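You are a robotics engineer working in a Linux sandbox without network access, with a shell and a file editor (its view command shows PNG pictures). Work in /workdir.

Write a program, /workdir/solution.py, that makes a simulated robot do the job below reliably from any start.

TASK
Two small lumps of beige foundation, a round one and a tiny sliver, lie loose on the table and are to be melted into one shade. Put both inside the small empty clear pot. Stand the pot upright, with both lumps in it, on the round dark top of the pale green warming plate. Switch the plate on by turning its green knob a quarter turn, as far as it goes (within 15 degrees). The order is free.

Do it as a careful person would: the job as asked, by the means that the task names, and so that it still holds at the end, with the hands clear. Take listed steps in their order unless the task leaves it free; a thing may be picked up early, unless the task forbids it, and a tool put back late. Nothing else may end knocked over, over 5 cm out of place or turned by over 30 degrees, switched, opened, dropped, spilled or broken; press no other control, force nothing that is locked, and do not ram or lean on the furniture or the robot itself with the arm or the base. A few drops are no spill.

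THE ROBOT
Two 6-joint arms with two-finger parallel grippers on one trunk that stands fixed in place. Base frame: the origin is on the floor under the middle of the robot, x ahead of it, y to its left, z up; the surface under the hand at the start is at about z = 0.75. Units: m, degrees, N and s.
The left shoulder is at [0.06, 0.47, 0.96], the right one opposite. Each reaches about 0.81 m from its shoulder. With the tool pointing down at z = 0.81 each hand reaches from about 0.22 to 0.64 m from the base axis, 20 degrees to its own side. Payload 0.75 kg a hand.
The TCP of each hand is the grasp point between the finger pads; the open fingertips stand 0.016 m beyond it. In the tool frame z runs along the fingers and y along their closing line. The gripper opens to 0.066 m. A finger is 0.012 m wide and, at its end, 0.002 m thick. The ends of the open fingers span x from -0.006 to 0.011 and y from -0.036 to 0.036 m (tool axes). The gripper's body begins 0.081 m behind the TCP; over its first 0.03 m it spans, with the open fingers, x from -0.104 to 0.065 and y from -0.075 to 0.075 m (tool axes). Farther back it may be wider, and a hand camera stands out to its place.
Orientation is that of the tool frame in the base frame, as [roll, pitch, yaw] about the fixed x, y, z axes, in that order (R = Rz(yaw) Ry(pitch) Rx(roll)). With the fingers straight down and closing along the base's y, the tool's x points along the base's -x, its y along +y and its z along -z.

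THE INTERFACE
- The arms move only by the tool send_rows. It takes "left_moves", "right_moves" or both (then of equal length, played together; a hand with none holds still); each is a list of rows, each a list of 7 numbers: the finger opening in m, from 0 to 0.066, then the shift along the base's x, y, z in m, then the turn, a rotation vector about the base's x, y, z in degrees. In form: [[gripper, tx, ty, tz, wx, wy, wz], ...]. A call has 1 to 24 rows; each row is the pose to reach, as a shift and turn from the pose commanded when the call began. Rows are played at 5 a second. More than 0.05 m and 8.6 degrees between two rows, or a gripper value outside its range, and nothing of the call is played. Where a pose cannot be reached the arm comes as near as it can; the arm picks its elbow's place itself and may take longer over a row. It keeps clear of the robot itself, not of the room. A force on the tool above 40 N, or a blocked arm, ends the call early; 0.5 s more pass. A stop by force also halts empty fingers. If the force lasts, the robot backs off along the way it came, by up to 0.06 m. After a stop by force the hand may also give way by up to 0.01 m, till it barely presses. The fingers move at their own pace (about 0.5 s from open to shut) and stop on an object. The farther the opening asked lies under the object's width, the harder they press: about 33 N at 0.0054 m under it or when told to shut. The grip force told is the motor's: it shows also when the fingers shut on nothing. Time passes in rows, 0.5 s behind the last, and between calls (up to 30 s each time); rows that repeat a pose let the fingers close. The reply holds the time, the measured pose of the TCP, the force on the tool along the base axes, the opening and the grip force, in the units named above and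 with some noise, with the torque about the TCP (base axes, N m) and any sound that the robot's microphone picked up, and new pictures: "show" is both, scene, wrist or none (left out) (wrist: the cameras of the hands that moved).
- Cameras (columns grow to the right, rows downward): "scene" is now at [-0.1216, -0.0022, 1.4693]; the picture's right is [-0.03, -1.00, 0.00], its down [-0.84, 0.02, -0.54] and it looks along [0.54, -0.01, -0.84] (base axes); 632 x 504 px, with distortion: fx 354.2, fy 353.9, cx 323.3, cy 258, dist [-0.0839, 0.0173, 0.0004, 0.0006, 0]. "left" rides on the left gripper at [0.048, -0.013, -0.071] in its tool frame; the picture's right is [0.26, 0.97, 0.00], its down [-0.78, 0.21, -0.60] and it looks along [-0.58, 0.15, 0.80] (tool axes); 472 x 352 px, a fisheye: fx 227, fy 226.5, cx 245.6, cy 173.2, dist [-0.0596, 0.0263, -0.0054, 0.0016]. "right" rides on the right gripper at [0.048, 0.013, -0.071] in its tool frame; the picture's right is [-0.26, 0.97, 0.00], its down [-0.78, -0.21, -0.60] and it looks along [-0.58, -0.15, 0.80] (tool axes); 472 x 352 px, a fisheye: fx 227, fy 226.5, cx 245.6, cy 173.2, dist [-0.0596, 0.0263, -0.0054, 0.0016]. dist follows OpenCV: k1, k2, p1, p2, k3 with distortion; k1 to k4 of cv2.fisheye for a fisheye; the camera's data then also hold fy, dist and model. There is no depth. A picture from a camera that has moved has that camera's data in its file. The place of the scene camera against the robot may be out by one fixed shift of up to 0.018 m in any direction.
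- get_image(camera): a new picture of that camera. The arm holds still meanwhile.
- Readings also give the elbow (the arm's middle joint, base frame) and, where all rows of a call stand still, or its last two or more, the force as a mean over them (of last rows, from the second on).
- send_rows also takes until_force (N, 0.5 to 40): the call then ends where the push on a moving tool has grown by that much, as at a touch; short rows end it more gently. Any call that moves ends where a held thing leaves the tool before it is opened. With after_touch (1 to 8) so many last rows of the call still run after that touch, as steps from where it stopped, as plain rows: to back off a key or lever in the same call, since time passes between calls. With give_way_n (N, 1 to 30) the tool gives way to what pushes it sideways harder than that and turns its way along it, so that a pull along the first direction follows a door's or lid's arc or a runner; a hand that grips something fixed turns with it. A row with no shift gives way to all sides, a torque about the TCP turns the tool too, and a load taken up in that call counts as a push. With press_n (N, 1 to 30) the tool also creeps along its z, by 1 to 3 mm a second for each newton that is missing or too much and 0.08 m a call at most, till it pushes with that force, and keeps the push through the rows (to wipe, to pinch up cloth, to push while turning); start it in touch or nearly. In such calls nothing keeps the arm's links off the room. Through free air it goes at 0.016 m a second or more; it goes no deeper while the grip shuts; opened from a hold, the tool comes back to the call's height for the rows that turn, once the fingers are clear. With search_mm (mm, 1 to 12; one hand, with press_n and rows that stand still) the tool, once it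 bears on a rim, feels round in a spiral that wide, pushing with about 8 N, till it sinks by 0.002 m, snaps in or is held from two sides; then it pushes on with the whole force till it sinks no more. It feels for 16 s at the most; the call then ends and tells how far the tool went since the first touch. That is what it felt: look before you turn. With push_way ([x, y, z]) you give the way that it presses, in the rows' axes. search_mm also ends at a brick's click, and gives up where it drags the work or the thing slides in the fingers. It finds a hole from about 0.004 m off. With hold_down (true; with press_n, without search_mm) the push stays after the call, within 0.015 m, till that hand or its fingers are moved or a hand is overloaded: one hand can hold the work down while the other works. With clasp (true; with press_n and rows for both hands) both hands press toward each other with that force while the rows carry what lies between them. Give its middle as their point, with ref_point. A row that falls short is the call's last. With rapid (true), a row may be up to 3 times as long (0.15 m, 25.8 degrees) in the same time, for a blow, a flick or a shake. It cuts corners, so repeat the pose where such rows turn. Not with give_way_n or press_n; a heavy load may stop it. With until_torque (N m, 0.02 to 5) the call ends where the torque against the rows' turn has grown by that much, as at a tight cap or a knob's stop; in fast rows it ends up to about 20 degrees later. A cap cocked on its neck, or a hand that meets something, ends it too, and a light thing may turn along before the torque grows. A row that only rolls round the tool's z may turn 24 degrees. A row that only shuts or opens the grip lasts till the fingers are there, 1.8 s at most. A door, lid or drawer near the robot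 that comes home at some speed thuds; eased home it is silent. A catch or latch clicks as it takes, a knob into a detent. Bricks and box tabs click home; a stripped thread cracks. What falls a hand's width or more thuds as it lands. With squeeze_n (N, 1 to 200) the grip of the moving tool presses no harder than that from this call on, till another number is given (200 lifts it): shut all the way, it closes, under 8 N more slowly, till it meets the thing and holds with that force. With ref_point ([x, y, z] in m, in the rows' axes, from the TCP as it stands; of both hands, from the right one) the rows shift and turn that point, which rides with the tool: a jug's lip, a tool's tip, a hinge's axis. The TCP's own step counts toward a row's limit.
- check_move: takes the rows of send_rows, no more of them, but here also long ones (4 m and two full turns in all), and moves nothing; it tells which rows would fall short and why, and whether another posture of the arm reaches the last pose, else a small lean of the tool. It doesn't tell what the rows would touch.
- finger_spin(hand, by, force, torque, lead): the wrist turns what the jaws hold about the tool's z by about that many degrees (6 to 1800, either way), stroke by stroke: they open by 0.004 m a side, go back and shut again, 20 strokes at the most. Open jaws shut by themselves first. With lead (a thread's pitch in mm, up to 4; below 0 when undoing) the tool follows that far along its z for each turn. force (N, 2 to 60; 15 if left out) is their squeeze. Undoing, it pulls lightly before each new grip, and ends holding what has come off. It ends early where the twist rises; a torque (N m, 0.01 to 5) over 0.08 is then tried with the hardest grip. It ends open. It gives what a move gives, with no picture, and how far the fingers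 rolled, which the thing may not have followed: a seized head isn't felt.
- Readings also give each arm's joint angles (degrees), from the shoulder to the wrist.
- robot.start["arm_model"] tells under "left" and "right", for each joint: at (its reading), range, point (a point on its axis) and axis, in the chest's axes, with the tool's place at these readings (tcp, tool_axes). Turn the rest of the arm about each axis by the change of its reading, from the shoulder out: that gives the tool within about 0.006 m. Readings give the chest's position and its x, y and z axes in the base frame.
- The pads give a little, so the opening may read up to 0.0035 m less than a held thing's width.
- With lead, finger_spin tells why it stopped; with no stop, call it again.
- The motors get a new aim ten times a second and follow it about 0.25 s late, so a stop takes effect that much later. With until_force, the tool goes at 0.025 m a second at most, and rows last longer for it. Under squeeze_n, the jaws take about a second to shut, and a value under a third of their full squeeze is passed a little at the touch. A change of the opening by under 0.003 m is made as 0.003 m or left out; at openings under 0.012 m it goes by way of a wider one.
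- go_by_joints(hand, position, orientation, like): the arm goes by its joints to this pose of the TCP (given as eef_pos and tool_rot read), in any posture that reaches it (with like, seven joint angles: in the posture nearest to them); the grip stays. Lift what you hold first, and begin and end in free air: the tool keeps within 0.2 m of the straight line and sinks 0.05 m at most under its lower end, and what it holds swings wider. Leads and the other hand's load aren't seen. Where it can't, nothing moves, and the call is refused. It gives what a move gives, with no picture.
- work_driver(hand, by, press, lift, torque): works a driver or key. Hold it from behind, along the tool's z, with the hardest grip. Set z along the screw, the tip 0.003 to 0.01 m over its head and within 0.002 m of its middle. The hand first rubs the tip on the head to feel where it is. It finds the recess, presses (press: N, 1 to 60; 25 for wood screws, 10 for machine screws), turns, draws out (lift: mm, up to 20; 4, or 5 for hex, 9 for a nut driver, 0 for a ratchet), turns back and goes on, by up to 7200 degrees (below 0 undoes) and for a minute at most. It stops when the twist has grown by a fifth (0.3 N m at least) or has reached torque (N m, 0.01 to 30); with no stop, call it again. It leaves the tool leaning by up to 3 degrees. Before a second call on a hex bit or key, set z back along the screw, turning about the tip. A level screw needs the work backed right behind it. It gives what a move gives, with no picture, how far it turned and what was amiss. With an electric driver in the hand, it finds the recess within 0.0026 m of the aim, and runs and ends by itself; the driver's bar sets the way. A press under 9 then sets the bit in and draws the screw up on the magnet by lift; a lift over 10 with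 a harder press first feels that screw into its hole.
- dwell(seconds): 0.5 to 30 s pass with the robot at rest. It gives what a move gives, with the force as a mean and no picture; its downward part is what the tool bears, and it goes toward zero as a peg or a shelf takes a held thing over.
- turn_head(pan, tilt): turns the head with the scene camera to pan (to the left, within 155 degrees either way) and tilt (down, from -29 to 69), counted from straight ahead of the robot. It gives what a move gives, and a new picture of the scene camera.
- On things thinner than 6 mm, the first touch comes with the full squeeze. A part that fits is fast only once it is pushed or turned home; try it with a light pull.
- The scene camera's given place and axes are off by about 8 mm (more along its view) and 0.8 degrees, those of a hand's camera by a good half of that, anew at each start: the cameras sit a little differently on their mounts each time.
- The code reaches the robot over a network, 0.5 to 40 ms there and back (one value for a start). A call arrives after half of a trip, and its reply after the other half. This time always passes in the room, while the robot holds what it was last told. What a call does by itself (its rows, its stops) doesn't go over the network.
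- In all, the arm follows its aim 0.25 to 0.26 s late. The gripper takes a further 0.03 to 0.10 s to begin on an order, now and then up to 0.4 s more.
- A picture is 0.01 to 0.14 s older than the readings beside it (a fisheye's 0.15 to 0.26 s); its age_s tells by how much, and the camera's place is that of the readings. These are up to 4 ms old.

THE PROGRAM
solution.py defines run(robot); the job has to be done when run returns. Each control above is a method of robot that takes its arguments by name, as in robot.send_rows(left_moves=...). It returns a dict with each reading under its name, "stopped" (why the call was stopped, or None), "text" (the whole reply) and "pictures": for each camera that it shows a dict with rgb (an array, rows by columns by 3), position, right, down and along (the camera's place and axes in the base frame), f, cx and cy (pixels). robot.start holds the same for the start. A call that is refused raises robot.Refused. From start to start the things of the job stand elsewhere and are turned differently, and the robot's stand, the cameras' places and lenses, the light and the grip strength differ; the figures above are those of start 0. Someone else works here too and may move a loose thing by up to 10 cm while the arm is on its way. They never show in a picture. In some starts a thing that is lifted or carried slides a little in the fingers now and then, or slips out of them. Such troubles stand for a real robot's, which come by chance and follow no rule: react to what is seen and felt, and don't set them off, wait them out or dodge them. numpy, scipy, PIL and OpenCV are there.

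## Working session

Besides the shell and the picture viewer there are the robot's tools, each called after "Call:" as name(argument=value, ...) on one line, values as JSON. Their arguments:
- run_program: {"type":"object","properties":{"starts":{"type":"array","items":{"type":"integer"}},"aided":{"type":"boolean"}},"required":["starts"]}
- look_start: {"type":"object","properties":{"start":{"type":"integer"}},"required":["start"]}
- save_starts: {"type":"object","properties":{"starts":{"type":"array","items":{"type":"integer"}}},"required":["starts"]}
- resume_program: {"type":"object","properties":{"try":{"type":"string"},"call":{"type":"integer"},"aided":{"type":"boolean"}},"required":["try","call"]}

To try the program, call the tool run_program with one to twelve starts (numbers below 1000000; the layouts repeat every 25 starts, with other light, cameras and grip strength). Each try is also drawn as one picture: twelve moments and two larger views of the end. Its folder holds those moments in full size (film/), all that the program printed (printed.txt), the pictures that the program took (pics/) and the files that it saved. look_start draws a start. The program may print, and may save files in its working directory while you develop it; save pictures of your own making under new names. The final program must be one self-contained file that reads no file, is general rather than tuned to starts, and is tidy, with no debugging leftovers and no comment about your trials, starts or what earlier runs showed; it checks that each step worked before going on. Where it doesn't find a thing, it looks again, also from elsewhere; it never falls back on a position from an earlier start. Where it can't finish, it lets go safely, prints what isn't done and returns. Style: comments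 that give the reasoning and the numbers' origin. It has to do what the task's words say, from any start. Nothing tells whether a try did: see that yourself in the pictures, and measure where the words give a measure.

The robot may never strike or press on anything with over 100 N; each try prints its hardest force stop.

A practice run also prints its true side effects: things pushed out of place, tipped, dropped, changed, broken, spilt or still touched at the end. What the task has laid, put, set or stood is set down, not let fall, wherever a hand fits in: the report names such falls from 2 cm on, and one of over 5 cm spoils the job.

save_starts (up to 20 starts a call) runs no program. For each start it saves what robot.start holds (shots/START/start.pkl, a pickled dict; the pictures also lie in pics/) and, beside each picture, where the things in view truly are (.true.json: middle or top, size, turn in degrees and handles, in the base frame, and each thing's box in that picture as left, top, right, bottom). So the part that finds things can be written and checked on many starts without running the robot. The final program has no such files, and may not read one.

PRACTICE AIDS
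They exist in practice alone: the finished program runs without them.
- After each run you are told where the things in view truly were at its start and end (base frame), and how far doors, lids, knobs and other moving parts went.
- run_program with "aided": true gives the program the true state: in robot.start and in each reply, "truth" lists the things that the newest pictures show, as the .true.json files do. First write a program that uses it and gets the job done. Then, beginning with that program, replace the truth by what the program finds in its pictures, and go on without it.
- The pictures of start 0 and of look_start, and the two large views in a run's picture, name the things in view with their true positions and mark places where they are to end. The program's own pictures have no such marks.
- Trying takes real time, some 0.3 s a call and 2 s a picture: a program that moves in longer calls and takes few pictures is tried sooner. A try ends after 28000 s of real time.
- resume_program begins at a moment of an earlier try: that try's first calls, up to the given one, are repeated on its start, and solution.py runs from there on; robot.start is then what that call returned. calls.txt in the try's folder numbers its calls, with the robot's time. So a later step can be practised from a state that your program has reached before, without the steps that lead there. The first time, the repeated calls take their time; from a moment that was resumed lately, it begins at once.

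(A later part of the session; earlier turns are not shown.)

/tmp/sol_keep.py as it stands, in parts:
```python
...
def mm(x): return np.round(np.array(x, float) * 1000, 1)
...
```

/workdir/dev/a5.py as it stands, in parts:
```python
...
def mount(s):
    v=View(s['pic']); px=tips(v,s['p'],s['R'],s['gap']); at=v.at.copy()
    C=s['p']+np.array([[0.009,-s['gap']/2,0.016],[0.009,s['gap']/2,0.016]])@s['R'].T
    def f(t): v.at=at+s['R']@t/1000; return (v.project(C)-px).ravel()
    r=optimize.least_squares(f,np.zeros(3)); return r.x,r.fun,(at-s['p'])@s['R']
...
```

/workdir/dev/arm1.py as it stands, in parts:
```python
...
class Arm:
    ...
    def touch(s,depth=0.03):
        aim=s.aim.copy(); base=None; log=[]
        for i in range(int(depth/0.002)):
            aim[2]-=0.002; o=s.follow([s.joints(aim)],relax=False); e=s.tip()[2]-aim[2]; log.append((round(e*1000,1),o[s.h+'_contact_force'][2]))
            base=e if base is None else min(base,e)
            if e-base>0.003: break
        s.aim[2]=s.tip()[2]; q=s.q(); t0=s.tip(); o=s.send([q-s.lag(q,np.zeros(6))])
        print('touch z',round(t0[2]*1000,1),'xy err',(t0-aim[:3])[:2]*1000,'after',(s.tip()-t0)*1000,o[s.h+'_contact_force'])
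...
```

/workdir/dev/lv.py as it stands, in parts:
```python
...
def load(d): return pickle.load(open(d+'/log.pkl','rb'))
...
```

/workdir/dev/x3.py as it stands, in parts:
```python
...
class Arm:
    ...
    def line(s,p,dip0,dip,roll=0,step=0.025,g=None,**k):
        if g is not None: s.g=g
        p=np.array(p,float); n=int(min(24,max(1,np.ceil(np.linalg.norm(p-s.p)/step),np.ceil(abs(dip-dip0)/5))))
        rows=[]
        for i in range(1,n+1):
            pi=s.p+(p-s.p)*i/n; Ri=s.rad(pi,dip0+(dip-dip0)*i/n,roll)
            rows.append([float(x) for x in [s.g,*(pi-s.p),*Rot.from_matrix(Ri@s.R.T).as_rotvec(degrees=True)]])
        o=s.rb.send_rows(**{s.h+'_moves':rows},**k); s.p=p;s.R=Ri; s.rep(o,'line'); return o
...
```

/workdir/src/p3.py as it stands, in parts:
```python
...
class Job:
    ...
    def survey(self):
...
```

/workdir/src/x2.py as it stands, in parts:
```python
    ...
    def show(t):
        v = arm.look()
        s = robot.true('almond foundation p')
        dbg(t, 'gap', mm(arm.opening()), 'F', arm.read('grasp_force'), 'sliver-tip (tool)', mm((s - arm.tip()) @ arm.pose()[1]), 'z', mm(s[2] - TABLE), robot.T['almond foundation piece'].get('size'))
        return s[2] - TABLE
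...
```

View /workdir/dev/m0.png

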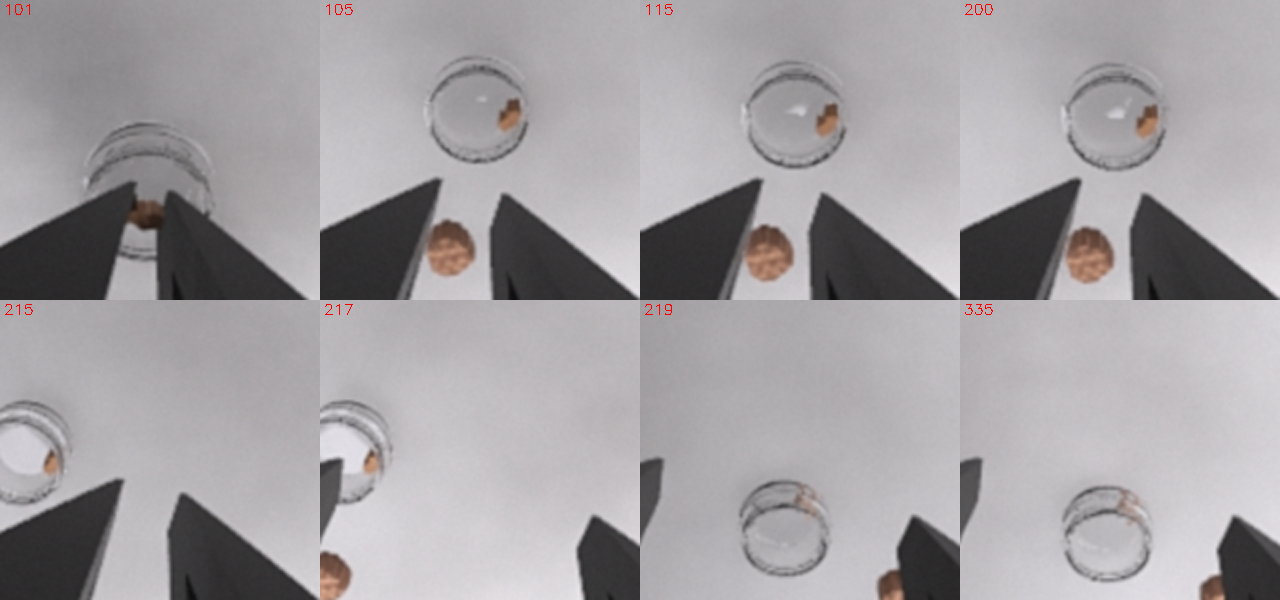

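View /workdir/dev/v.png

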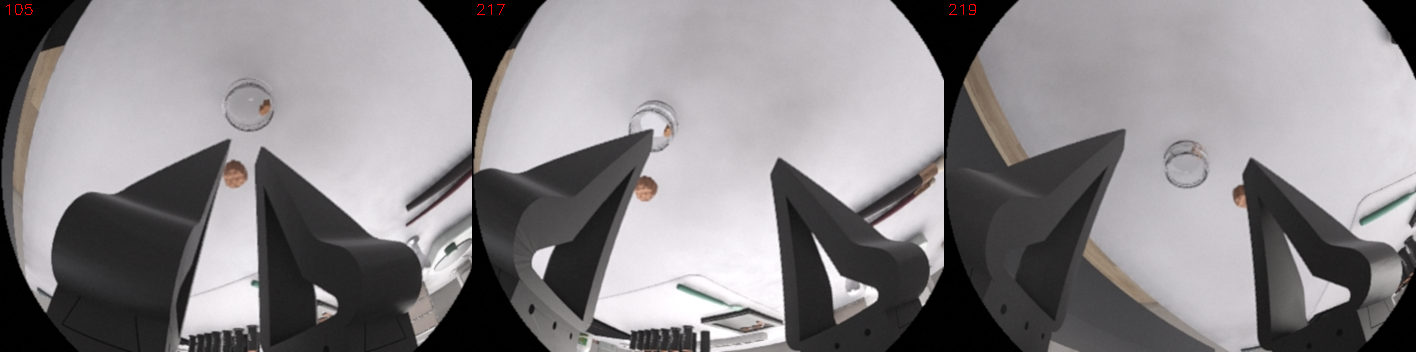

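```bash
cd /workdir; cp -r src src_old4; mkdir -p fin; cat > fin/a.py <<'E'
"""Put two lumps of foundation into the clear pot, stand it on the warming plate, switch that on.

The plan:
 1. The head camera surveys the table. The arm nearer to the plate does all the work.
 2. That arm is calibrated on the round lump: its readings are millimetres and degrees out,
    while the sliver is under 4 mm thick and the pot's mouth 25 mm wide.
 3. The knob comes first (the order is free), because the light plate shifts as it is worked,
    which would shake a pot standing on it.
 4. The sliver goes in before the round lump, which would hide it; then the pot goes on the plate.
Every step is checked by sight or touch. One that fails raises Setback; the hand then puts down
what it holds, and the job goes on from a new survey.

Lengths are in m and angles in degrees, except joint angles (radians) and areas (square mm).
"""
import contextlib
from collections import namedtuple

import cv2
import numpy as np
from scipy import ndimage, optimize
from scipy.spatial.transform import Rotation

DEG = np.pi / 180
UP = np.array([0.0, 0.0, 1.0])

# From the robot's description.
TABLE = 0.75
OPEN = 0.066
TIP = np.array([0.004, 0.0, 0.016])  # between the fingers' ends, from the TCP in tool axes

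# The shapes of the things, as measured in pictures of them.
LUMPS = ("sliver", "round")  # 10 x 3.5 x 6 mm, and 15 mm across by 12 mm high
POT_R, POT_H = 0.0155, 0.017
RIM_R, RIM_H = 0.0128, 0.014  # the dark ring that the inner edge of the pot's mouth shows as
RADIUS = {"sliver": 0.005, "round": 0.0075, "pot": POT_R}
DISC_R, DISC_H, DISC_Z = 0.045, 0.002, TABLE + 0.024  # the plate's dark top; DISC_Z is its face
KNOB_R, KNOB_H, KNOB_Z = 0.0103, 0.014, TABLE + 0.022  # KNOB_Z is the knob's foot
KNOB_TO_DISC = 0.072
POINTER_OFF = 153  # from the line knob -> disc to the knob's white line when off; on is clockwise

# Heights of the fingertips.
LOW_Z = TABLE + 0.046  # with a lump: well over the pot, yet under the 5 cm that nothing may fall
CARRY_Z = TABLE + 0.068  # takes a held thing over the tools on the table, up to 5 cm tall
TRAVEL_Z = TABLE + 0.085  # the same with a margin for the quicker moves of the empty hand
HIGH_Z = TABLE + 0.125  # puts the whole plate into the hand camera's view


class Setback(Exception):
    """A step did not work out; the message says what was seen or felt."""


class NotFound(Setback):
    """A search for a thing came up empty."""


# ---------------------------------------------------------------------------------- geometry

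def rot_y(a):
    c, s = np.cos(a), np.sin(a)
    return np.array([[c, 0, s], [0, 1, 0], [-s, 0, c]])


def rot_z(a):
    c, s = np.cos(a), np.sin(a)
    return np.array([[c, -s, 0], [s, c, 0], [0, 0, 1]])


def heading(v):
    return np.arctan2(v[1], v[0]) / DEG


def along(degrees):
    return np.array([np.cos(degrees * DEG), np.sin(degrees * DEG), 0.0])


def wrap(angle, period=360):
    return (angle + period / 2) % period - period / 2


def apart(a, b):
    """Distance as seen from above."""
    return np.hypot(a[0] - b[0], a[1] - b[1])


def at_height(p, z):
    return np.array([p[0], p[1], z])


def circle(radius, z, count, facing=0.0, span=360.0):
    """Points on a level circle, or on an arc of it that is centred on the heading facing."""
    angles = (facing + span * ((np.arange(count) + 0.5) / count - 0.5)) * DEG
    return np.c_[radius * np.cos(angles), radius * np.sin(angles), np.full(count, z)]


def crossing(lines):
    """The point nearest to some lines, each given by two points."""
    across = [np.eye(3) - np.outer(b - a, b - a) / np.sum((b - a) ** 2) for a, b in lines]
    return np.linalg.solve(sum(across), sum(m @ a for m, (a, _) in zip(across, lines)))


def table_grid(x, y):
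    return np.stack(np.broadcast_arrays(x[:, None], y, TABLE), -1)


# A plan of the table as far as the arms reach. A cell is about a pixel of the head camera.
CELL = 0.002
GRID = table_grid(np.arange(0.18, 1.0, CELL), np.arange(-0.65, 0.65, CELL))


def cell(place):
    index = np.round((place - GRID[0, 0])[:2] / CELL).astype(int)
    return tuple(np.clip(index, 0, np.array(GRID.shape[:2]) - 1))


# ------------------------------------------------------------------------------------ vision

class View:
    """One picture, with the place and the lens of the camera that took it."""

    def __init__(self, picture):
        self.rgb = np.asarray(picture["rgb"]).astype(np.float32)
        self.grey = self.rgb.mean(2)
        self.white = np.percentile(self.grey, 80)  # the white top fills much of every picture
        self.warm, self.green = self.colours()
        self.place = np.array(picture["position"], float)
        axes = np.array([picture["right"], picture["down"], picture["along"]], float).T
        self.axes = Rotation.from_matrix(axes).as_matrix()
        self.focal = np.array([picture["f"], picture.get("fy", picture["f"])])
        self.centre = np.array([picture["cx"], picture["cy"]])
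        self.dist = np.array(picture.get("dist", np.zeros(5)), float)
        self.fisheye = picture.get("model") == "fisheye"

    def colours(self):
        """How beige and how green each pixel is, whatever the brightness and the colour cast.

        The bright pixels, mostly table, define grey, where both measures are 0. The 30 in the
        divisor keeps the grain of dark pixels from counting as colour.
        """
        bright = self.rgb[(self.grey > np.percentile(self.grey, 55)) & (self.rgb.max(2) < 250)]
        cast = np.median(bright / bright.mean(1, keepdims=True), 0) if len(bright) else 1
        rgb = blur(self.rgb, 0.7) / cast
        red, green, blue = np.moveaxis(rgb / (rgb.sum(2, keepdims=True) + 30), 2, 0)
        return red - blue, green - 0.7 * red - 0.3 * blue

    def project(self, points):
        """The pixels of points, by OpenCV's two lens models."""
        v, k = (np.asarray(points) - self.place) @ self.axes, self.dist
        if self.fisheye:
            r = np.hypot(v[..., 0], v[..., 1]) + 1e-12
            t = np.arctan2(r, v[..., 2])
            u = v[..., :2] * (t * np.polyval([*k[3::-1], 1], t * t) / r)[..., None]
        else:
            x, y = v[..., 0] / v[..., 2], v[..., 1] / v[..., 2]
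            r2 = x * x + y * y
            g = np.polyval([k[4], k[1], k[0], 1], r2)
            u = np.stack([x * g + 2 * k[2] * x * y + k[3] * (r2 + 2 * x * x),
                          y * g + 2 * k[3] * x * y + k[2] * (r2 + 2 * y * y)], -1)
        return u * self.focal + self.centre

    def rays(self, pixels):
        pixels = np.asarray(pixels, float)
        undistort = cv2.fisheye.undistortPoints if self.fisheye else cv2.undistortPoints
        u = ((pixels - self.centre) / self.focal).reshape(-1, 1, 2)
        v = np.c_[undistort(u, np.eye(3), self.dist).reshape(-1, 2), np.ones(len(u))]
        v /= np.linalg.norm(v, axis=1, keepdims=True)
        return (v @ self.axes.T).reshape(pixels.shape[:-1] + (3,))

    def to_level(self, points, z):
        """Points slid along their lines of sight to height z; known heights stand in for depth."""
        d = points - self.place
        return self.place + d * ((z - self.place[2]) / np.minimum(d[..., 2], -0.02))[..., None]

    def on_level(self, pixels, z):
        return self.to_level(self.place + self.rays(pixels), z)

    def sight_axes(self, point):
        """Three unit rows: one along the line of sight to the point, two across it."""
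        return np.linalg.svd((point - self.place)[None])[2]

    def pixels_per_mm(self, point):
        return self.focal[0] / np.linalg.norm(point - self.place) / 1000

    def from_above(self, image, points):
        """An image's values at a grid of points; 0 outside it or over 60 degrees off its axis."""
        offset = points - self.place
        ahead = offset @ self.axes[:, 2] > 0.5 * np.linalg.norm(offset, axis=-1)
        pixels = np.full(points.shape[:2] + (2,), -9, np.float32)
        pixels[ahead] = self.project(points[ahead])
        return cv2.remap(image.astype(np.float32), pixels, None, cv2.INTER_LINEAR)


class HandView(View):
    """A hand camera's picture. It keeps the arm's readings, so that a calibration can move it."""

    def __init__(self, picture, arm):
        super().__init__(picture)
        tcp, tool = arm.read_pose()
        self.readings = arm.read_joints(), tcp, tool
        self.mount = (self.place - tcp) @ tool, tool.T @ self.axes
        self.correct(arm)

    def correct(self, arm):
        self.tcp, self.tool = arm.corrected(*self.readings)
        self.place = self.tcp + self.tool @ (self.mount[0] + arm.camera_shift)
        self.axes = self.tool @ self.mount[1]
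        return self


def blur(image, sigma):
    return cv2.GaussianBlur(image, (0, 0), sigma)


def sample(image, pixels):
    return ndimage.map_coordinates(image, [pixels[..., 1], pixels[..., 0]], order=1, mode="nearest")


def largest(mask):
    labels, _ = ndimage.label(mask)
    return labels == 1 + np.argmax(np.bincount(labels.ravel(), minlength=2)[1:])


def on_ring(plan, cells):
    """For each cell of a plan, the values at 32 points on a circle of that many cells round it."""
    shifts = np.round(circle(cells, 0, 32)[:, :2]).astype(int)
    return np.array([np.roll(plan, shift, (0, 1)) for shift in shifts])


def peaks(plan, points, count):
    """The highest local maxima of a plan, as (value, point)."""
    tops = (plan == ndimage.maximum_filter(plan, 21)) & (plan > 0)
    return sorted(zip(plan[tops], points[tops]), key=lambda top: -top[0])[:count]


def best_fit(view, score, guess, radius, step):
    """Move guess across the line of sight, then freely, to where score is best."""
    frame = view.sight_axes(guess)
    grid = guess + np.mgrid[-radius:radius:step, -radius:radius:step].reshape(2, -1).T @ frame[1:]
    guess = grid[np.argmax(score(grid[:, None]))]
    simplex = np.eye(4, 3, -1) * [4 * step, step, step]  # depth tells least, so it steps widest
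    fit = optimize.minimize(lambda x: -score(guess + x @ frame), np.zeros(3),
                            method="Nelder-Mead", options={"initial_simplex": simplex})
    return guess + fit.x @ frame, -fit.fun


def bare_table(view):
    """The cells of GRID that show the open white top: bright, colourless and without edges."""
    grey = blur(view.grey, 1.0)
    smooth = cv2.morphologyEx(grey, cv2.MORPH_GRADIENT, np.ones((3, 3))) <= 0.07 * grey
    bare = (grey > 0.55 * view.white) & (np.abs(view.warm) < 0.025) & smooth
    return largest(ndimage.binary_opening(view.from_above(bare, GRID) > 0.5, iterations=3))


# size: the outline's least and greatest width; clear: the share of bare table around it.
Lump = namedtuple("Lump", "kind place pixels size clear")


def find_lumps(view):
    """Small beige blobs that lie on bare table."""
    # A hand camera shows a lump up to 60 pixels wide and with a warmth of 0.1 or more. In the
    # head camera the sliver covers a few pixels, and blur leaves it a third of its colour.
    widest, least = (61, 0.05) if view.fisheye else (21, 0.016)
    background = cv2.morphologyEx(blur(view.warm, 2), cv2.MORPH_OPEN, np.ones((widest, widest)))
    warm = view.warm - background  # without wood and other large warm areas
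    labels, _ = ndimage.label(warm > least)
    lumps = []
    for label, (rows, cols) in enumerate(ndimage.find_objects(labels), 1):
        blob = labels[rows, cols] == label
        level = np.percentile(warm[rows, cols][blob], 75)
        if blob.sum() < 3 or max(blob.shape) > widest or (view.fisheye and level < 0.085):
            continue
        # A blurred edge lies where half of the colour is left; it is traced to 1/3 pixel.
        pixels = np.mgrid[cols.start - 8:cols.stop + 8:1 / 3, rows.start - 8:rows.stop + 8:1 / 3]
        pixels = pixels.transpose(1, 2, 0)
        on_blob = sample(np.pad(blob, 1) * 1.0, pixels + 1 - [cols.start, rows.start]) > 0
        inside = ndimage.binary_fill_holes(on_blob & (sample(warm, pixels) > level / 2))
        lumps.append(measure_lump(view, pixels, inside))
    return [lump for lump in lumps if lump]


def measure_lump(view, pixels, inside):
    """The Lump that fills the inside of a window of pixels, or None if it is something else."""
    middle = pixels[inside].mean(0)
    place = view.on_level(middle, TABLE + 0.005)
    # An ellipse is four standard deviations wide; the 0.7 pixels of blur are taken off.
    spread = np.linalg.eigvalsh(np.cov(view.rays(pixels[inside]).T))[1:]
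    spread = np.maximum(spread - (0.7 / view.focal[0]) ** 2, 0)
    size = 4 * np.sqrt(spread) * np.linalg.norm(place - view.place)
    across = np.sqrt(size.prod())  # about 7 mm for the sliver and 15 mm for the round lump

    # The beige of a stick or a palette has a dark holder beside it; a loose lump has table.
    distance = ndimage.distance_transform_edt(~inside) / 3
    around = sample(view.grey, pixels[(distance > 3) & (distance < 6)])
    ground = np.percentile(around, 70)
    clear = np.mean(around > 0.75 * ground)
    loose = clear > 0.6 and ground > 0.5 * view.white
    darker = np.percentile(sample(view.grey, pixels[inside]), 25) < 0.9 * ground

    longest = 0.032 if clear > 0.92 else 0.024  # a lump that was squeezed is longer
    fits = (0.004 if view.fisheye else 0) <= across < 0.021 and size[1] < longest
    if not (loose and darker and fits and apart(place, GRID[cell(place)]) < 0.01):
        return None
    kind, half_height = ("round", 0.006) if across > 0.013 else ("sliver", 0.003)
    return Lump(kind, view.on_level(middle, TABLE + half_height), pixels[inside], size, clear)


def beige_at(view, place, radius):
    """What is beige within radius of the line of sight to place, as points level with it."""
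    grid = np.mgrid[-radius:radius:0.0005, -radius:radius:0.0005].reshape(2, -1).T
    points = place + grid[np.hypot(*grid.T) < radius] @ view.sight_axes(place)[1:]
    beige = sample(view.warm, view.project(points)) > 0.06  # about half of a lump's warmth
    return view.to_level(points[beige], place[2])


def area(patch):
    """The size of a patch from beige_at, whose points are 0.5 mm apart."""
    return len(patch) / 4


def find_rims(view, grid, filled=False):
    """Where on a grid the pot may stand, as (score, place); a whole rim scores 1.

    All that shows of the clear pot is a faint ring, some 5 % darker than the table on both
    sides of it. Each of 32 points on the ring votes. A line that is half as bright as its
    surroundings belongs to something opaque.
    """
    points, step = grid + RIM_H * UP, grid[1, 0, 0] - grid[0, 0, 0]
    sigma, beside = (0.9, 0.0028) if view.fisheye else (0.4, 0.0045)  # clear of the line's blur
    rings = (RIM_R + np.array([-beside, 0, beside])) / step
    light = np.log(view.from_above(blur(view.grey, sigma), points) + 20)
    inner, rim, outer = (on_ring(light, ring) for ring in rings)
    sides = np.minimum(inner, outer)
    glassy = (sides > np.log(0.5 * view.white + 20)) & (sides - rim < 0.6)
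    votes = np.clip((sides - rim) / 0.05, -0.3, 1) * glassy
    if filled:  # a lump hides the ring where it touches it, and has to be on the inner side
        beige = view.from_above(view.warm, points) > 0.04
        votes[on_ring(beige, rings[0])] = 0.75
        votes[on_ring(beige, rings[2])] = -1
    return peaks(votes.mean(0), grid, 4)


def pot_model(view, foot):
    """Points, from the pot's foot, where dark lines should (weight > 0) or should not show."""
    sight = view.place - foot
    near, slant = heading(sight), np.hypot(*sight[:2]) / np.linalg.norm(sight)
    parts = [(circle(0.0127, 0.0155, 40), 1.0),  # the upper and lower edge of the neck
             (circle(0.0129, 0.013, 40), 0.6),
             (circle(0.0145, 0.0005, 20, near, 140), 2.5 * slant ** 2),  # the base, seen aslant
             (circle(0.020, 0.018, 20, near + 180, 200), -1.0),  # table behind and before it
             (circle(0.020, -0.002, 20, near, 200), -1.0)]
    weights = np.concatenate([np.full(len(points), weight) for points, weight in parts])
    return np.vstack([points for points, _ in parts]), weights / weights[weights > 0].sum()


def fit_pot(view, guess):
    """The pot's foot on the table to about 1 mm, from a guess within 5 mm."""
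    scale = view.pixels_per_mm(guess)
    grey, width = blur(view.grey, 0.7), max(int(5 * scale) | 1, 5)  # its lines are under 5 mm wide
    brush = cv2.getStructuringElement(cv2.MORPH_ELLIPSE, (width, width))
    plain = cv2.morphologyEx(grey, cv2.MORPH_CLOSE, brush)
    # The root and the cap let faint lines count beside strong ones; dark areas are fingers.
    lines = blur(np.sqrt(np.clip((plain - grey) / (plain + 20), 0, 0.2)) * (plain > 70), scale / 2)
    for radius in (0.005, 0.002):
        model, weights = pot_model(view, guess)
        guess, _ = best_fit(view, lambda foot: sample(lines, view.project(foot + model)) @ weights,
                            guess, radius, 0.001)
    return at_height(view.to_level(guess + RIM_H * UP, TABLE + RIM_H), TABLE)


def find_plate(view):
    """(disc, knob) of a dark disc of the plate's size with green at the knob's distance, or None."""
    points = GRID + (DISC_Z - TABLE) * UP
    light = view.from_above(np.log(view.grey + 20), points)
    rise = on_ring(light, (DISC_R + 0.006) / CELL) - on_ring(light, (DISC_R - 0.005) / CELL)
    green = blur(view.green, 1.3)
    best, found = 0.0015, None
    # The lower quartile asks for an edge all round but for a quarter, which may be hidden.
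    for contrast, disc in peaks(np.percentile(rise, 25, axis=0), points, 8):
        knobs = disc + circle(KNOB_TO_DISC, KNOB_Z - DISC_Z, 90)
        greens = sample(green, view.project(knobs + KNOB_H / 2 * UP))
        score = min(contrast, 0.2) * greens.max()  # from 20 % contrast on, the green decides
        if score > best and greens.max() > 0.013:
            best, found = score, (disc, knobs[np.argmax(greens)])
    return found


def fit_cylinder(view, guess, radius, height, search):
    """The foot of a dark upright cylinder near guess, and how well its outline fits (0 to 1)."""
    slope = np.array(np.gradient(np.log(blur(view.grey, 1.0) + 20))[::-1])
    slope /= np.linalg.norm(slope, axis=0) + 0.06  # all edges well above the grain count alike
    for _ in range(2):
        near = heading(view.place - guess)
        side = np.linspace(0, height, 2 + int(6 * height / radius))[1:-1, None] * UP
        model = np.vstack([circle(radius, 0, 24, near, 180),
                           radius * along(near + 90) + side,
                           circle(radius, height, 24, near + 180, 180),
                           radius * along(near - 90) + side[::-1]])
        outline = view.project(guess + model)
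        normal = (np.roll(outline, 1, 0) - np.roll(outline, -1, 0)) @ [[0, -1], [1, 0]]
        normal /= np.linalg.norm(normal, axis=1, keepdims=True)

        def brightening(foot):
            pixels = view.project(foot + model)
            return sum(sample(slope[i], pixels) @ normal[:, i] for i in (0, 1)) / len(model)

        step = 0.0015 / view.pixels_per_mm(guess)  # 1.5 pixels
        guess, quality = best_fit(view, brightening, guess, search, step)
        search = 2 * step
    return guess, quality


def pointer_heading(view, knob):
    """Where the white line on the knob's top points: the ray brighter than 2 mm to either side."""
    angles = np.arange(0, 360, 2.0)
    out, side = np.array([along(a) for a in angles]), np.array([along(a + 90) for a in angles])
    rays = knob + KNOB_H * UP + np.linspace(0.002, 0.009, 12)[:, None, None] * out
    grey = np.array([sample(view.grey, view.project(rays + shift * side))
                     for shift in np.linspace(-0.003, 0.003, 25)])
    ridge = grey[8:-8] - np.maximum(grey[:-16], grey[16:])
    score = np.sqrt(np.clip(ridge, 0, None)).mean(1).max(0)
    return angles[np.argmax(ndimage.gaussian_filter1d(score, 3, mode="wrap"))]


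def finger_corner(view, corner):
    """The pixel of a dark fingertip's corner (given in tool axes) against the white table."""
    guess = view.project(view.tcp + view.tool @ corner)
    behind = corner + [0, np.sign(corner[1]) * 0.002, -0.01]  # 10 mm up the finger
    outward = guess - view.project(view.tcp + view.tool @ behind)
    pixels = guess + np.mgrid[-30:30:0.25, -30:30:0.25].transpose(1, 2, 0)  # 13 mm each way
    grey = sample(view.grey, pixels)
    finger = pixels[largest(grey < np.percentile(grey, [2, 75]).mean())]
    reach = finger @ outward / np.linalg.norm(outward)
    return finger[reach > reach.max() - 0.5].mean(0)
E
cat > fin/b.py <<'E'


# --------------------------------------------------------------------------------------- arm

class Arm:
    """One arm, moved to about a millimetre in spite of its soft joints.

    Its joints are waist, shoulder, elbow, forearm roll, wrist pitch and wrist roll. An aim is
    [x, y, z, turn, dip]: the place of the fingertips, the hand's heading from the line shoulder
    -> fingertips, and how far the fingers point below level. They always close along a level line.
    """

    def __init__(self, robot, side):
        self.robot, self.side, self.reply = robot, side, robot.start
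        model = robot.start["arm_model"][side]
        points = np.vstack([np.array(model["point"])[[1, 3, 5]], model["tcp"]])
        self.shoulder = points[0] + robot.start["chest position"]
        self.upper, self.fore, self.hand = np.linalg.norm(np.diff(points, axis=0), axis=1)
        self.offsets = np.zeros(6)  # true less read joint angles
        self.lift = 0.0  # true less computed height
        self.camera_shift = np.zeros(3)  # true less given place of the camera, in tool axes
        self.lag_error = np.zeros((2, 6))  # learnt on the way, for joints turning forth and back
        self.gap = OPEN
        self.command = self.aim = None

    # Kinematics.

    def forward(self, q):
        """The TCP and the tool's axes at these joint angles."""
        upper = rot_z(q[0]) @ rot_y(q[1])
        fore = upper @ rot_y(q[2])
        tool = fore @ rot_z(q[3]) @ rot_y(q[4]) @ rot_z(q[5])
        links = self.upper * upper[:, 2] + self.fore * fore[:, 2] + self.hand * tool[:, 2]
        return self.shoulder + links, tool

    def inverse(self, tcp, tool):
        """Joint angles for a pose, with the elbow up and the forearm rolled under 90 degrees."""
        wrist = tcp - self.hand * tool[:, 2] - self.shoulder
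        cos = (wrist @ wrist - self.upper ** 2 - self.fore ** 2) / (2 * self.upper * self.fore)
        elbow = np.arccos(np.clip(cos, -1, 1))
        waist = np.arctan2(wrist[1], wrist[0])
        lean = (np.arctan2(np.hypot(*wrist[:2]), wrist[2])
                - np.arctan2(self.fore * np.sin(elbow), self.upper + self.fore * np.cos(elbow)))
        rest = (rot_z(waist) @ rot_y(lean + elbow)).T @ tool
        twist = wrap(np.arctan2(rest[1, 2], rest[0, 2]), np.pi)
        rest = rot_z(-twist) @ rest
        return np.array([waist, lean, elbow, twist,
                         np.arctan2(rest[0, 2], rest[2, 2]), np.arctan2(rest[1, 0], rest[1, 1])])

    def bearing(self, point):
        return heading(point[:2] - self.shoulder[:2])

    def axes(self, aim):
        return (rot_z((self.bearing(aim) + aim[3]) * DEG) @ rot_y((aim[4] - 90) * DEG)
                @ np.diag([-1.0, 1.0, -1.0]))

    def joints(self, aim):
        """The joint readings at which the fingertips truly are at the aim."""
        tool = self.axes(aim)
        return self.inverse(aim[:3] - tool @ TIP - self.lift * UP, tool) - self.offsets

    def steepest(self, point, turn=0, elbow=48):
        """The steepest dip that leaves the elbow bent this far; a flatter hand reaches farther.

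        Near full stretch the arm follows rows badly, so a good bend is kept where reach allows.
        """
        dips = np.arange(90, 24, -1.0)
        bends = np.array([self.joints(np.r_[point, turn, dip])[2] / DEG for dip in dips])
        return float(np.interp(elbow, np.maximum.accumulate(bends), dips))

    # Readings.

    def read(self, name):
        return np.array(self.reply[f"{self.side}_{name}"])

    def read_pose(self):
        tool = Rotation.from_euler("xyz", self.read("tool_rot"), degrees=True)
        return self.read("eef_pos"), tool.as_matrix()

    def read_joints(self):
        """The joint readings as forward takes them.

        By arm_model the third of the seven is no joint, the left arm mirrors the right one, and
        the upper arm is cranked by 11.23 degrees. The read pose is ten times finer than the
        read angles, so it gives the first three unless the arm is near full stretch.
        """
        s = -1 if self.side == "left" else 1
        q = np.delete(self.read("joint angles"), 2) * [s, 1, 1, s, 1, s]
        q[1:3] += [11.23, -11.23]
        if q[2] > 45:
            q[:3] = self.inverse(*self.read_pose())[:3] / DEG
        return q * DEG

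    def corrected(self, q, tcp, tool):
        """A read pose with the calibration applied."""
        (p0, r0), (p1, r1) = self.forward(q), self.forward(q + self.offsets)
        return tcp + p1 - p0 + self.lift * UP, r1 @ r0.T @ tool

    def pose(self):
        """The true place of the fingertips and the tool's axes."""
        tcp, tool = self.corrected(self.read_joints(), *self.read_pose())
        return tcp + tool @ TIP, tool

    def tip(self):
        return self.pose()[0]

    def opening(self):
        return float(self.read("finger_gap"))

    def look(self):
        return HandView(self.robot.get_image(camera=self.side)["pictures"][self.side], self)

    # Motion.

    def anchor(self, command, **options):
        """Command a pose outright. Rows count from the commanded pose, so that has to be known."""
        tcp, tool = self.forward(command)
        orientation = Rotation.from_matrix(tool).as_euler("xyz", degrees=True)
        self.reply = self.robot.go_by_joints(hand=self.side, position=tcp.tolist(),
                                             orientation=orientation.tolist(), **options)
        self.command = command

    def park(self):
        """Go high in front of the shoulder, out of the head camera's view of the work."""
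        self.aim = np.array([0.28, self.shoulder[1], TABLE + 0.29, 0, 90])
        self.anchor(self.joints(self.aim))

    def adopt(self):
        """Take the present pose as the aim from which the next move starts."""
        tip, tool = self.pose()
        facing = heading(tool[:, 1]) - 90
        dip = np.arctan2(-tool[2, 2], tool[:, 2] @ along(facing)) / DEG
        self.aim = np.r_[tip, wrap(facing - self.bearing(tip)), dip]

    def lag(self, q, way=0):
        """Read less commanded angle of joints that turn forth (way 1), back (-1) or rest (0).

        Friction stops each joint short, and shoulder and elbow also sag with the lever of the
        arm's weight. The figures are this arm's own, from its readings at the end of slow moves.
        """
        tcp, tool = self.forward(q)
        sag = 0.3 + 4.7 * apart(tcp - 0.15 * tool[:, 2], self.shoulder)
        forth, back = self.lag_error + DEG * np.array([
            [-0.15, 0.1 * sag, -0.1, -0.1, -0.15, -0.1],
            [0.15, sag, 0.25 + 0.7 * np.sin(q[1] + q[2]), 0.1, 0.4, 0.1]])
        rest = forth + (back - forth) * [0.5, 0.36, 0.46, 0.5, 0.5, 0.5]
        return rest + (np.where(way > 0, forth, back) - rest) * np.abs(way)

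    def rows(self, commands):
        p0, r0 = self.forward(self.command)
        return {f"{self.side}_moves": [
            np.r_[self.gap, p - p0, Rotation.from_matrix(r @ r0.T).as_rotvec() / DEG].tolist()
            for p, r in map(self.forward, commands)]}

    def allows(self, aim):
        """Whether the robot's own limits let the hand get to the aim."""
        path = np.linspace(self.command, self.joints(aim), 13)[1:]
        return "fall short" not in self.robot.check_move(**self.rows(path))["text"]

    def send(self, commands, **options):
        """Play joint commands, cut to send_rows' limits of 0.05 m, 8.6 degrees and 24 rows."""
        steps = []
        for first, last in zip([self.command, *commands], commands):
            (p0, r0), (p1, r1) = self.forward(first), self.forward(last)
            count = 1 + int(max(np.linalg.norm(p1 - p0) / 0.045,
                                Rotation.from_matrix(r1 @ r0.T).magnitude() / (8 * DEG)))
            steps += list(np.linspace(first, last, count + 1)[1:])
        while steps:
            part, steps = steps[:24], steps[24:]
            self.reply = self.robot.send_rows(**self.rows(part), **options)
            self.command = part[-1]
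            stop = self.reply["stopped"] or "out of reach" * ("out of reach" in self.reply["text"])
            if stop:
                q = self.read_joints()
                self.anchor(q - self.lag(q), like=self.read("joint angles").tolist())
                # A lump is held so lightly that the gripper may report it lost while it is not.
                # The move goes on then, and the next picture decides.
                if "left the tool" not in stop or self.gap == 0:
                    self.adopt()
                    raise Setback(f"a move ended early: {stop}")
                steps = part[np.argmin(np.abs(part - self.command).sum(1)):] + steps

    def follow(self, path, free=True):
        """Lead the joints through a path, each commanded ahead by its lag.

        The last row takes the lead back, so that no joint creeps on. In free air, a share of
        the remaining miss corrects the lag for the moves to come.
        """
        least = DEG * np.array([0.06, 0.06, 0.09, 0.25, 0.15, 0.25])  # some 0.5 mm at the fingers
        way, last, commands = np.zeros(6), self.read_joints(), []
        for q in path:
            moves = np.abs(q - last) > least
            way, last = np.where(moves, np.sign(q - last), way), np.where(moves, q, last)
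            commands.append(q - self.lag(q, way))
        self.send(commands + [commands[-1]] * 2 + [path[-1] - self.lag(path[-1])])
        if free:
            miss = np.clip(self.read_joints() - path[-1], -0.4 * DEG, 0.4 * DEG)
            self.lag_error = np.clip(self.lag_error + 0.4 * miss * [way > 0, way < 0], -DEG, DEG)

    def move(self, point, turn=None, dip=None, elbow=None, step=0.03, fine=False, free=True):
        """Take the fingertips straight to a point, by step and 6 degrees a row, easing in.

        With elbow, the dip is the steepest for that bend all the way. With fine, the move is
        touched up until it is within 1.2 mm sideways and 0.7 mm in height.
        """
        turn, dip = self.aim[3] if turn is None else turn, self.aim[4] if dip is None else dip
        way = np.r_[point, turn, dip] - self.aim
        n = 1 + int(max(np.linalg.norm(way[:3]) / step, np.abs(way[3:]).max() / 6))
        aims = [self.aim + way * row / n for row in (*range(1, n), n - 0.4, n - 0.1, n)]
        if elbow:
            aims = [np.r_[aim[:4], self.steepest(aim[:3], aim[3], elbow)] for aim in aims]
        self.follow([self.joints(aim) for aim in aims], free)
        self.aim = aims[-1]
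        for _ in range(4 if fine else 0):
            miss = self.tip() - point
            if np.hypot(*miss[:2]) < 0.0012 and abs(miss[2]) < 0.0007:
                break
            self.follow([self.joints(self.aim)], free)

    def rise(self, z, step=0.03):
        self.move(at_height(self.aim, max(z, self.aim[2])), step=step)

    def grip(self, gap, squeeze=200):
        """Move the fingers and give the opening that they reach; a squeeze of 200 is no limit."""
        self.gap = gap
        self.send([self.command] * 3, squeeze_n=squeeze)
        return self.opening()

    def touch_down(self):
        """Lower the hand until it bears on something, and give the fingertips' height there.

        Friction drowns a light touch in the force reading. So the shoulder alone goes down, by
        1.5 mm a step, and the touch is where four steps no longer gain the depth of one.
        """
        q, shoulder = self.read_joints(), np.array([0, 1, 0, 0, 0, 0])
        heights = [self.tip()[2]]
        while len(heights) < 6 or heights[-5] - heights[-1] > 0.0015:
            if heights[0] - heights[-1] > 0.025:
                self.adopt()
                raise Setback("nothing was felt under the hand")
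            q = q + shoulder * 0.0015 / apart(self.aim, self.shoulder)
            self.send([q - self.lag(q, shoulder)])
            heights.append(self.tip()[2])
        q = self.read_joints()
        self.send([q - self.lag(q)])  # stop pressing
        self.aim[2] = heights[-1]
        return heights[-1]

    def fold(self):
        """Bend a stretched arm again, the shoulder first so that the hand keeps off the table.

        One joint moves at a time, the other biased the opposite way: near full stretch the
        friction of the two together reads as 40 N on the tool and stops the move.
        """
        q = self.read_joints()
        if q[2] < 46 * DEG:
            self.swing(1, q[1] - 0.7 * (50 * DEG - q[2]), [0, 0, -0.15 * DEG, 0, 0, 0])
            self.swing(2, 50 * DEG, [0, 0.15 * DEG, 0, 0, 0, 0])
            self.adopt()

    def swing(self, joint, angle, bias):
        for _ in range(3):
            path = np.tile(self.read_joints(), (12, 1))
            path[:, joint] = np.linspace(path[0, joint], angle, 13)[1:]
            with contextlib.suppress(Setback):
                return self.follow(path + bias, free=False)
        raise Setback("the arm is held back")
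E
python - <<'E'
import pickle,numpy as np
s=pickle.load(open('/workdir/shots/0/start.pkl','rb'))
m=s['arm_model']['left']
for k in m: print(k, np.round(np.array(m[k]),3).tolist() if k!='names' else m[k])
E
```

```text
at [9.99, 3.03, 0.0, 85.09, 0.02, 92.62, 9.88]
range [[-175.0, 175.0], [-104.0, 70.0], [0.0, 0.0], [2.0, 178.0], [-175.0, 175.0], [-105.0, 126.0], [-175.0, 175.0]]
point [[0.06, 0.47, -0.048], [0.06, 0.47, 0.0], [0.06, 0.47, 0.0], [0.134, 0.457, 0.296], [0.331, 0.422, 0.303], [0.43, 0.405, 0.306], [0.428, 0.405, 0.202]]
axis [[0.0, 0.0, -1.0], [0.174, 0.985, 0.0], [0.0, 0.0, 0.0], [0.174, 0.985, 0.0], [-0.984, 0.173, -0.033], [0.174, 0.985, -0.0], [0.013, -0.002, 1.0]]Traceback (most recent call last):
    return bound(*args, **kwds)
numpy._core._exceptions._UFuncOutputCastingError: Cannot cast ufunc 'multiply' output from dtype('float64') to dtype('bool') with casting rule 'same_kind'

During handling of the above exception, another exception occurred:

Traceback (most recent call last):
  File "<stdin>", line 4, in <module>
numpy._core._exceptions._UFuncOutputCastingError: Cannot cast ufunc 'multiply' output from dtype('float64') to dtype('bool') with casting rule 'same_kind'
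```

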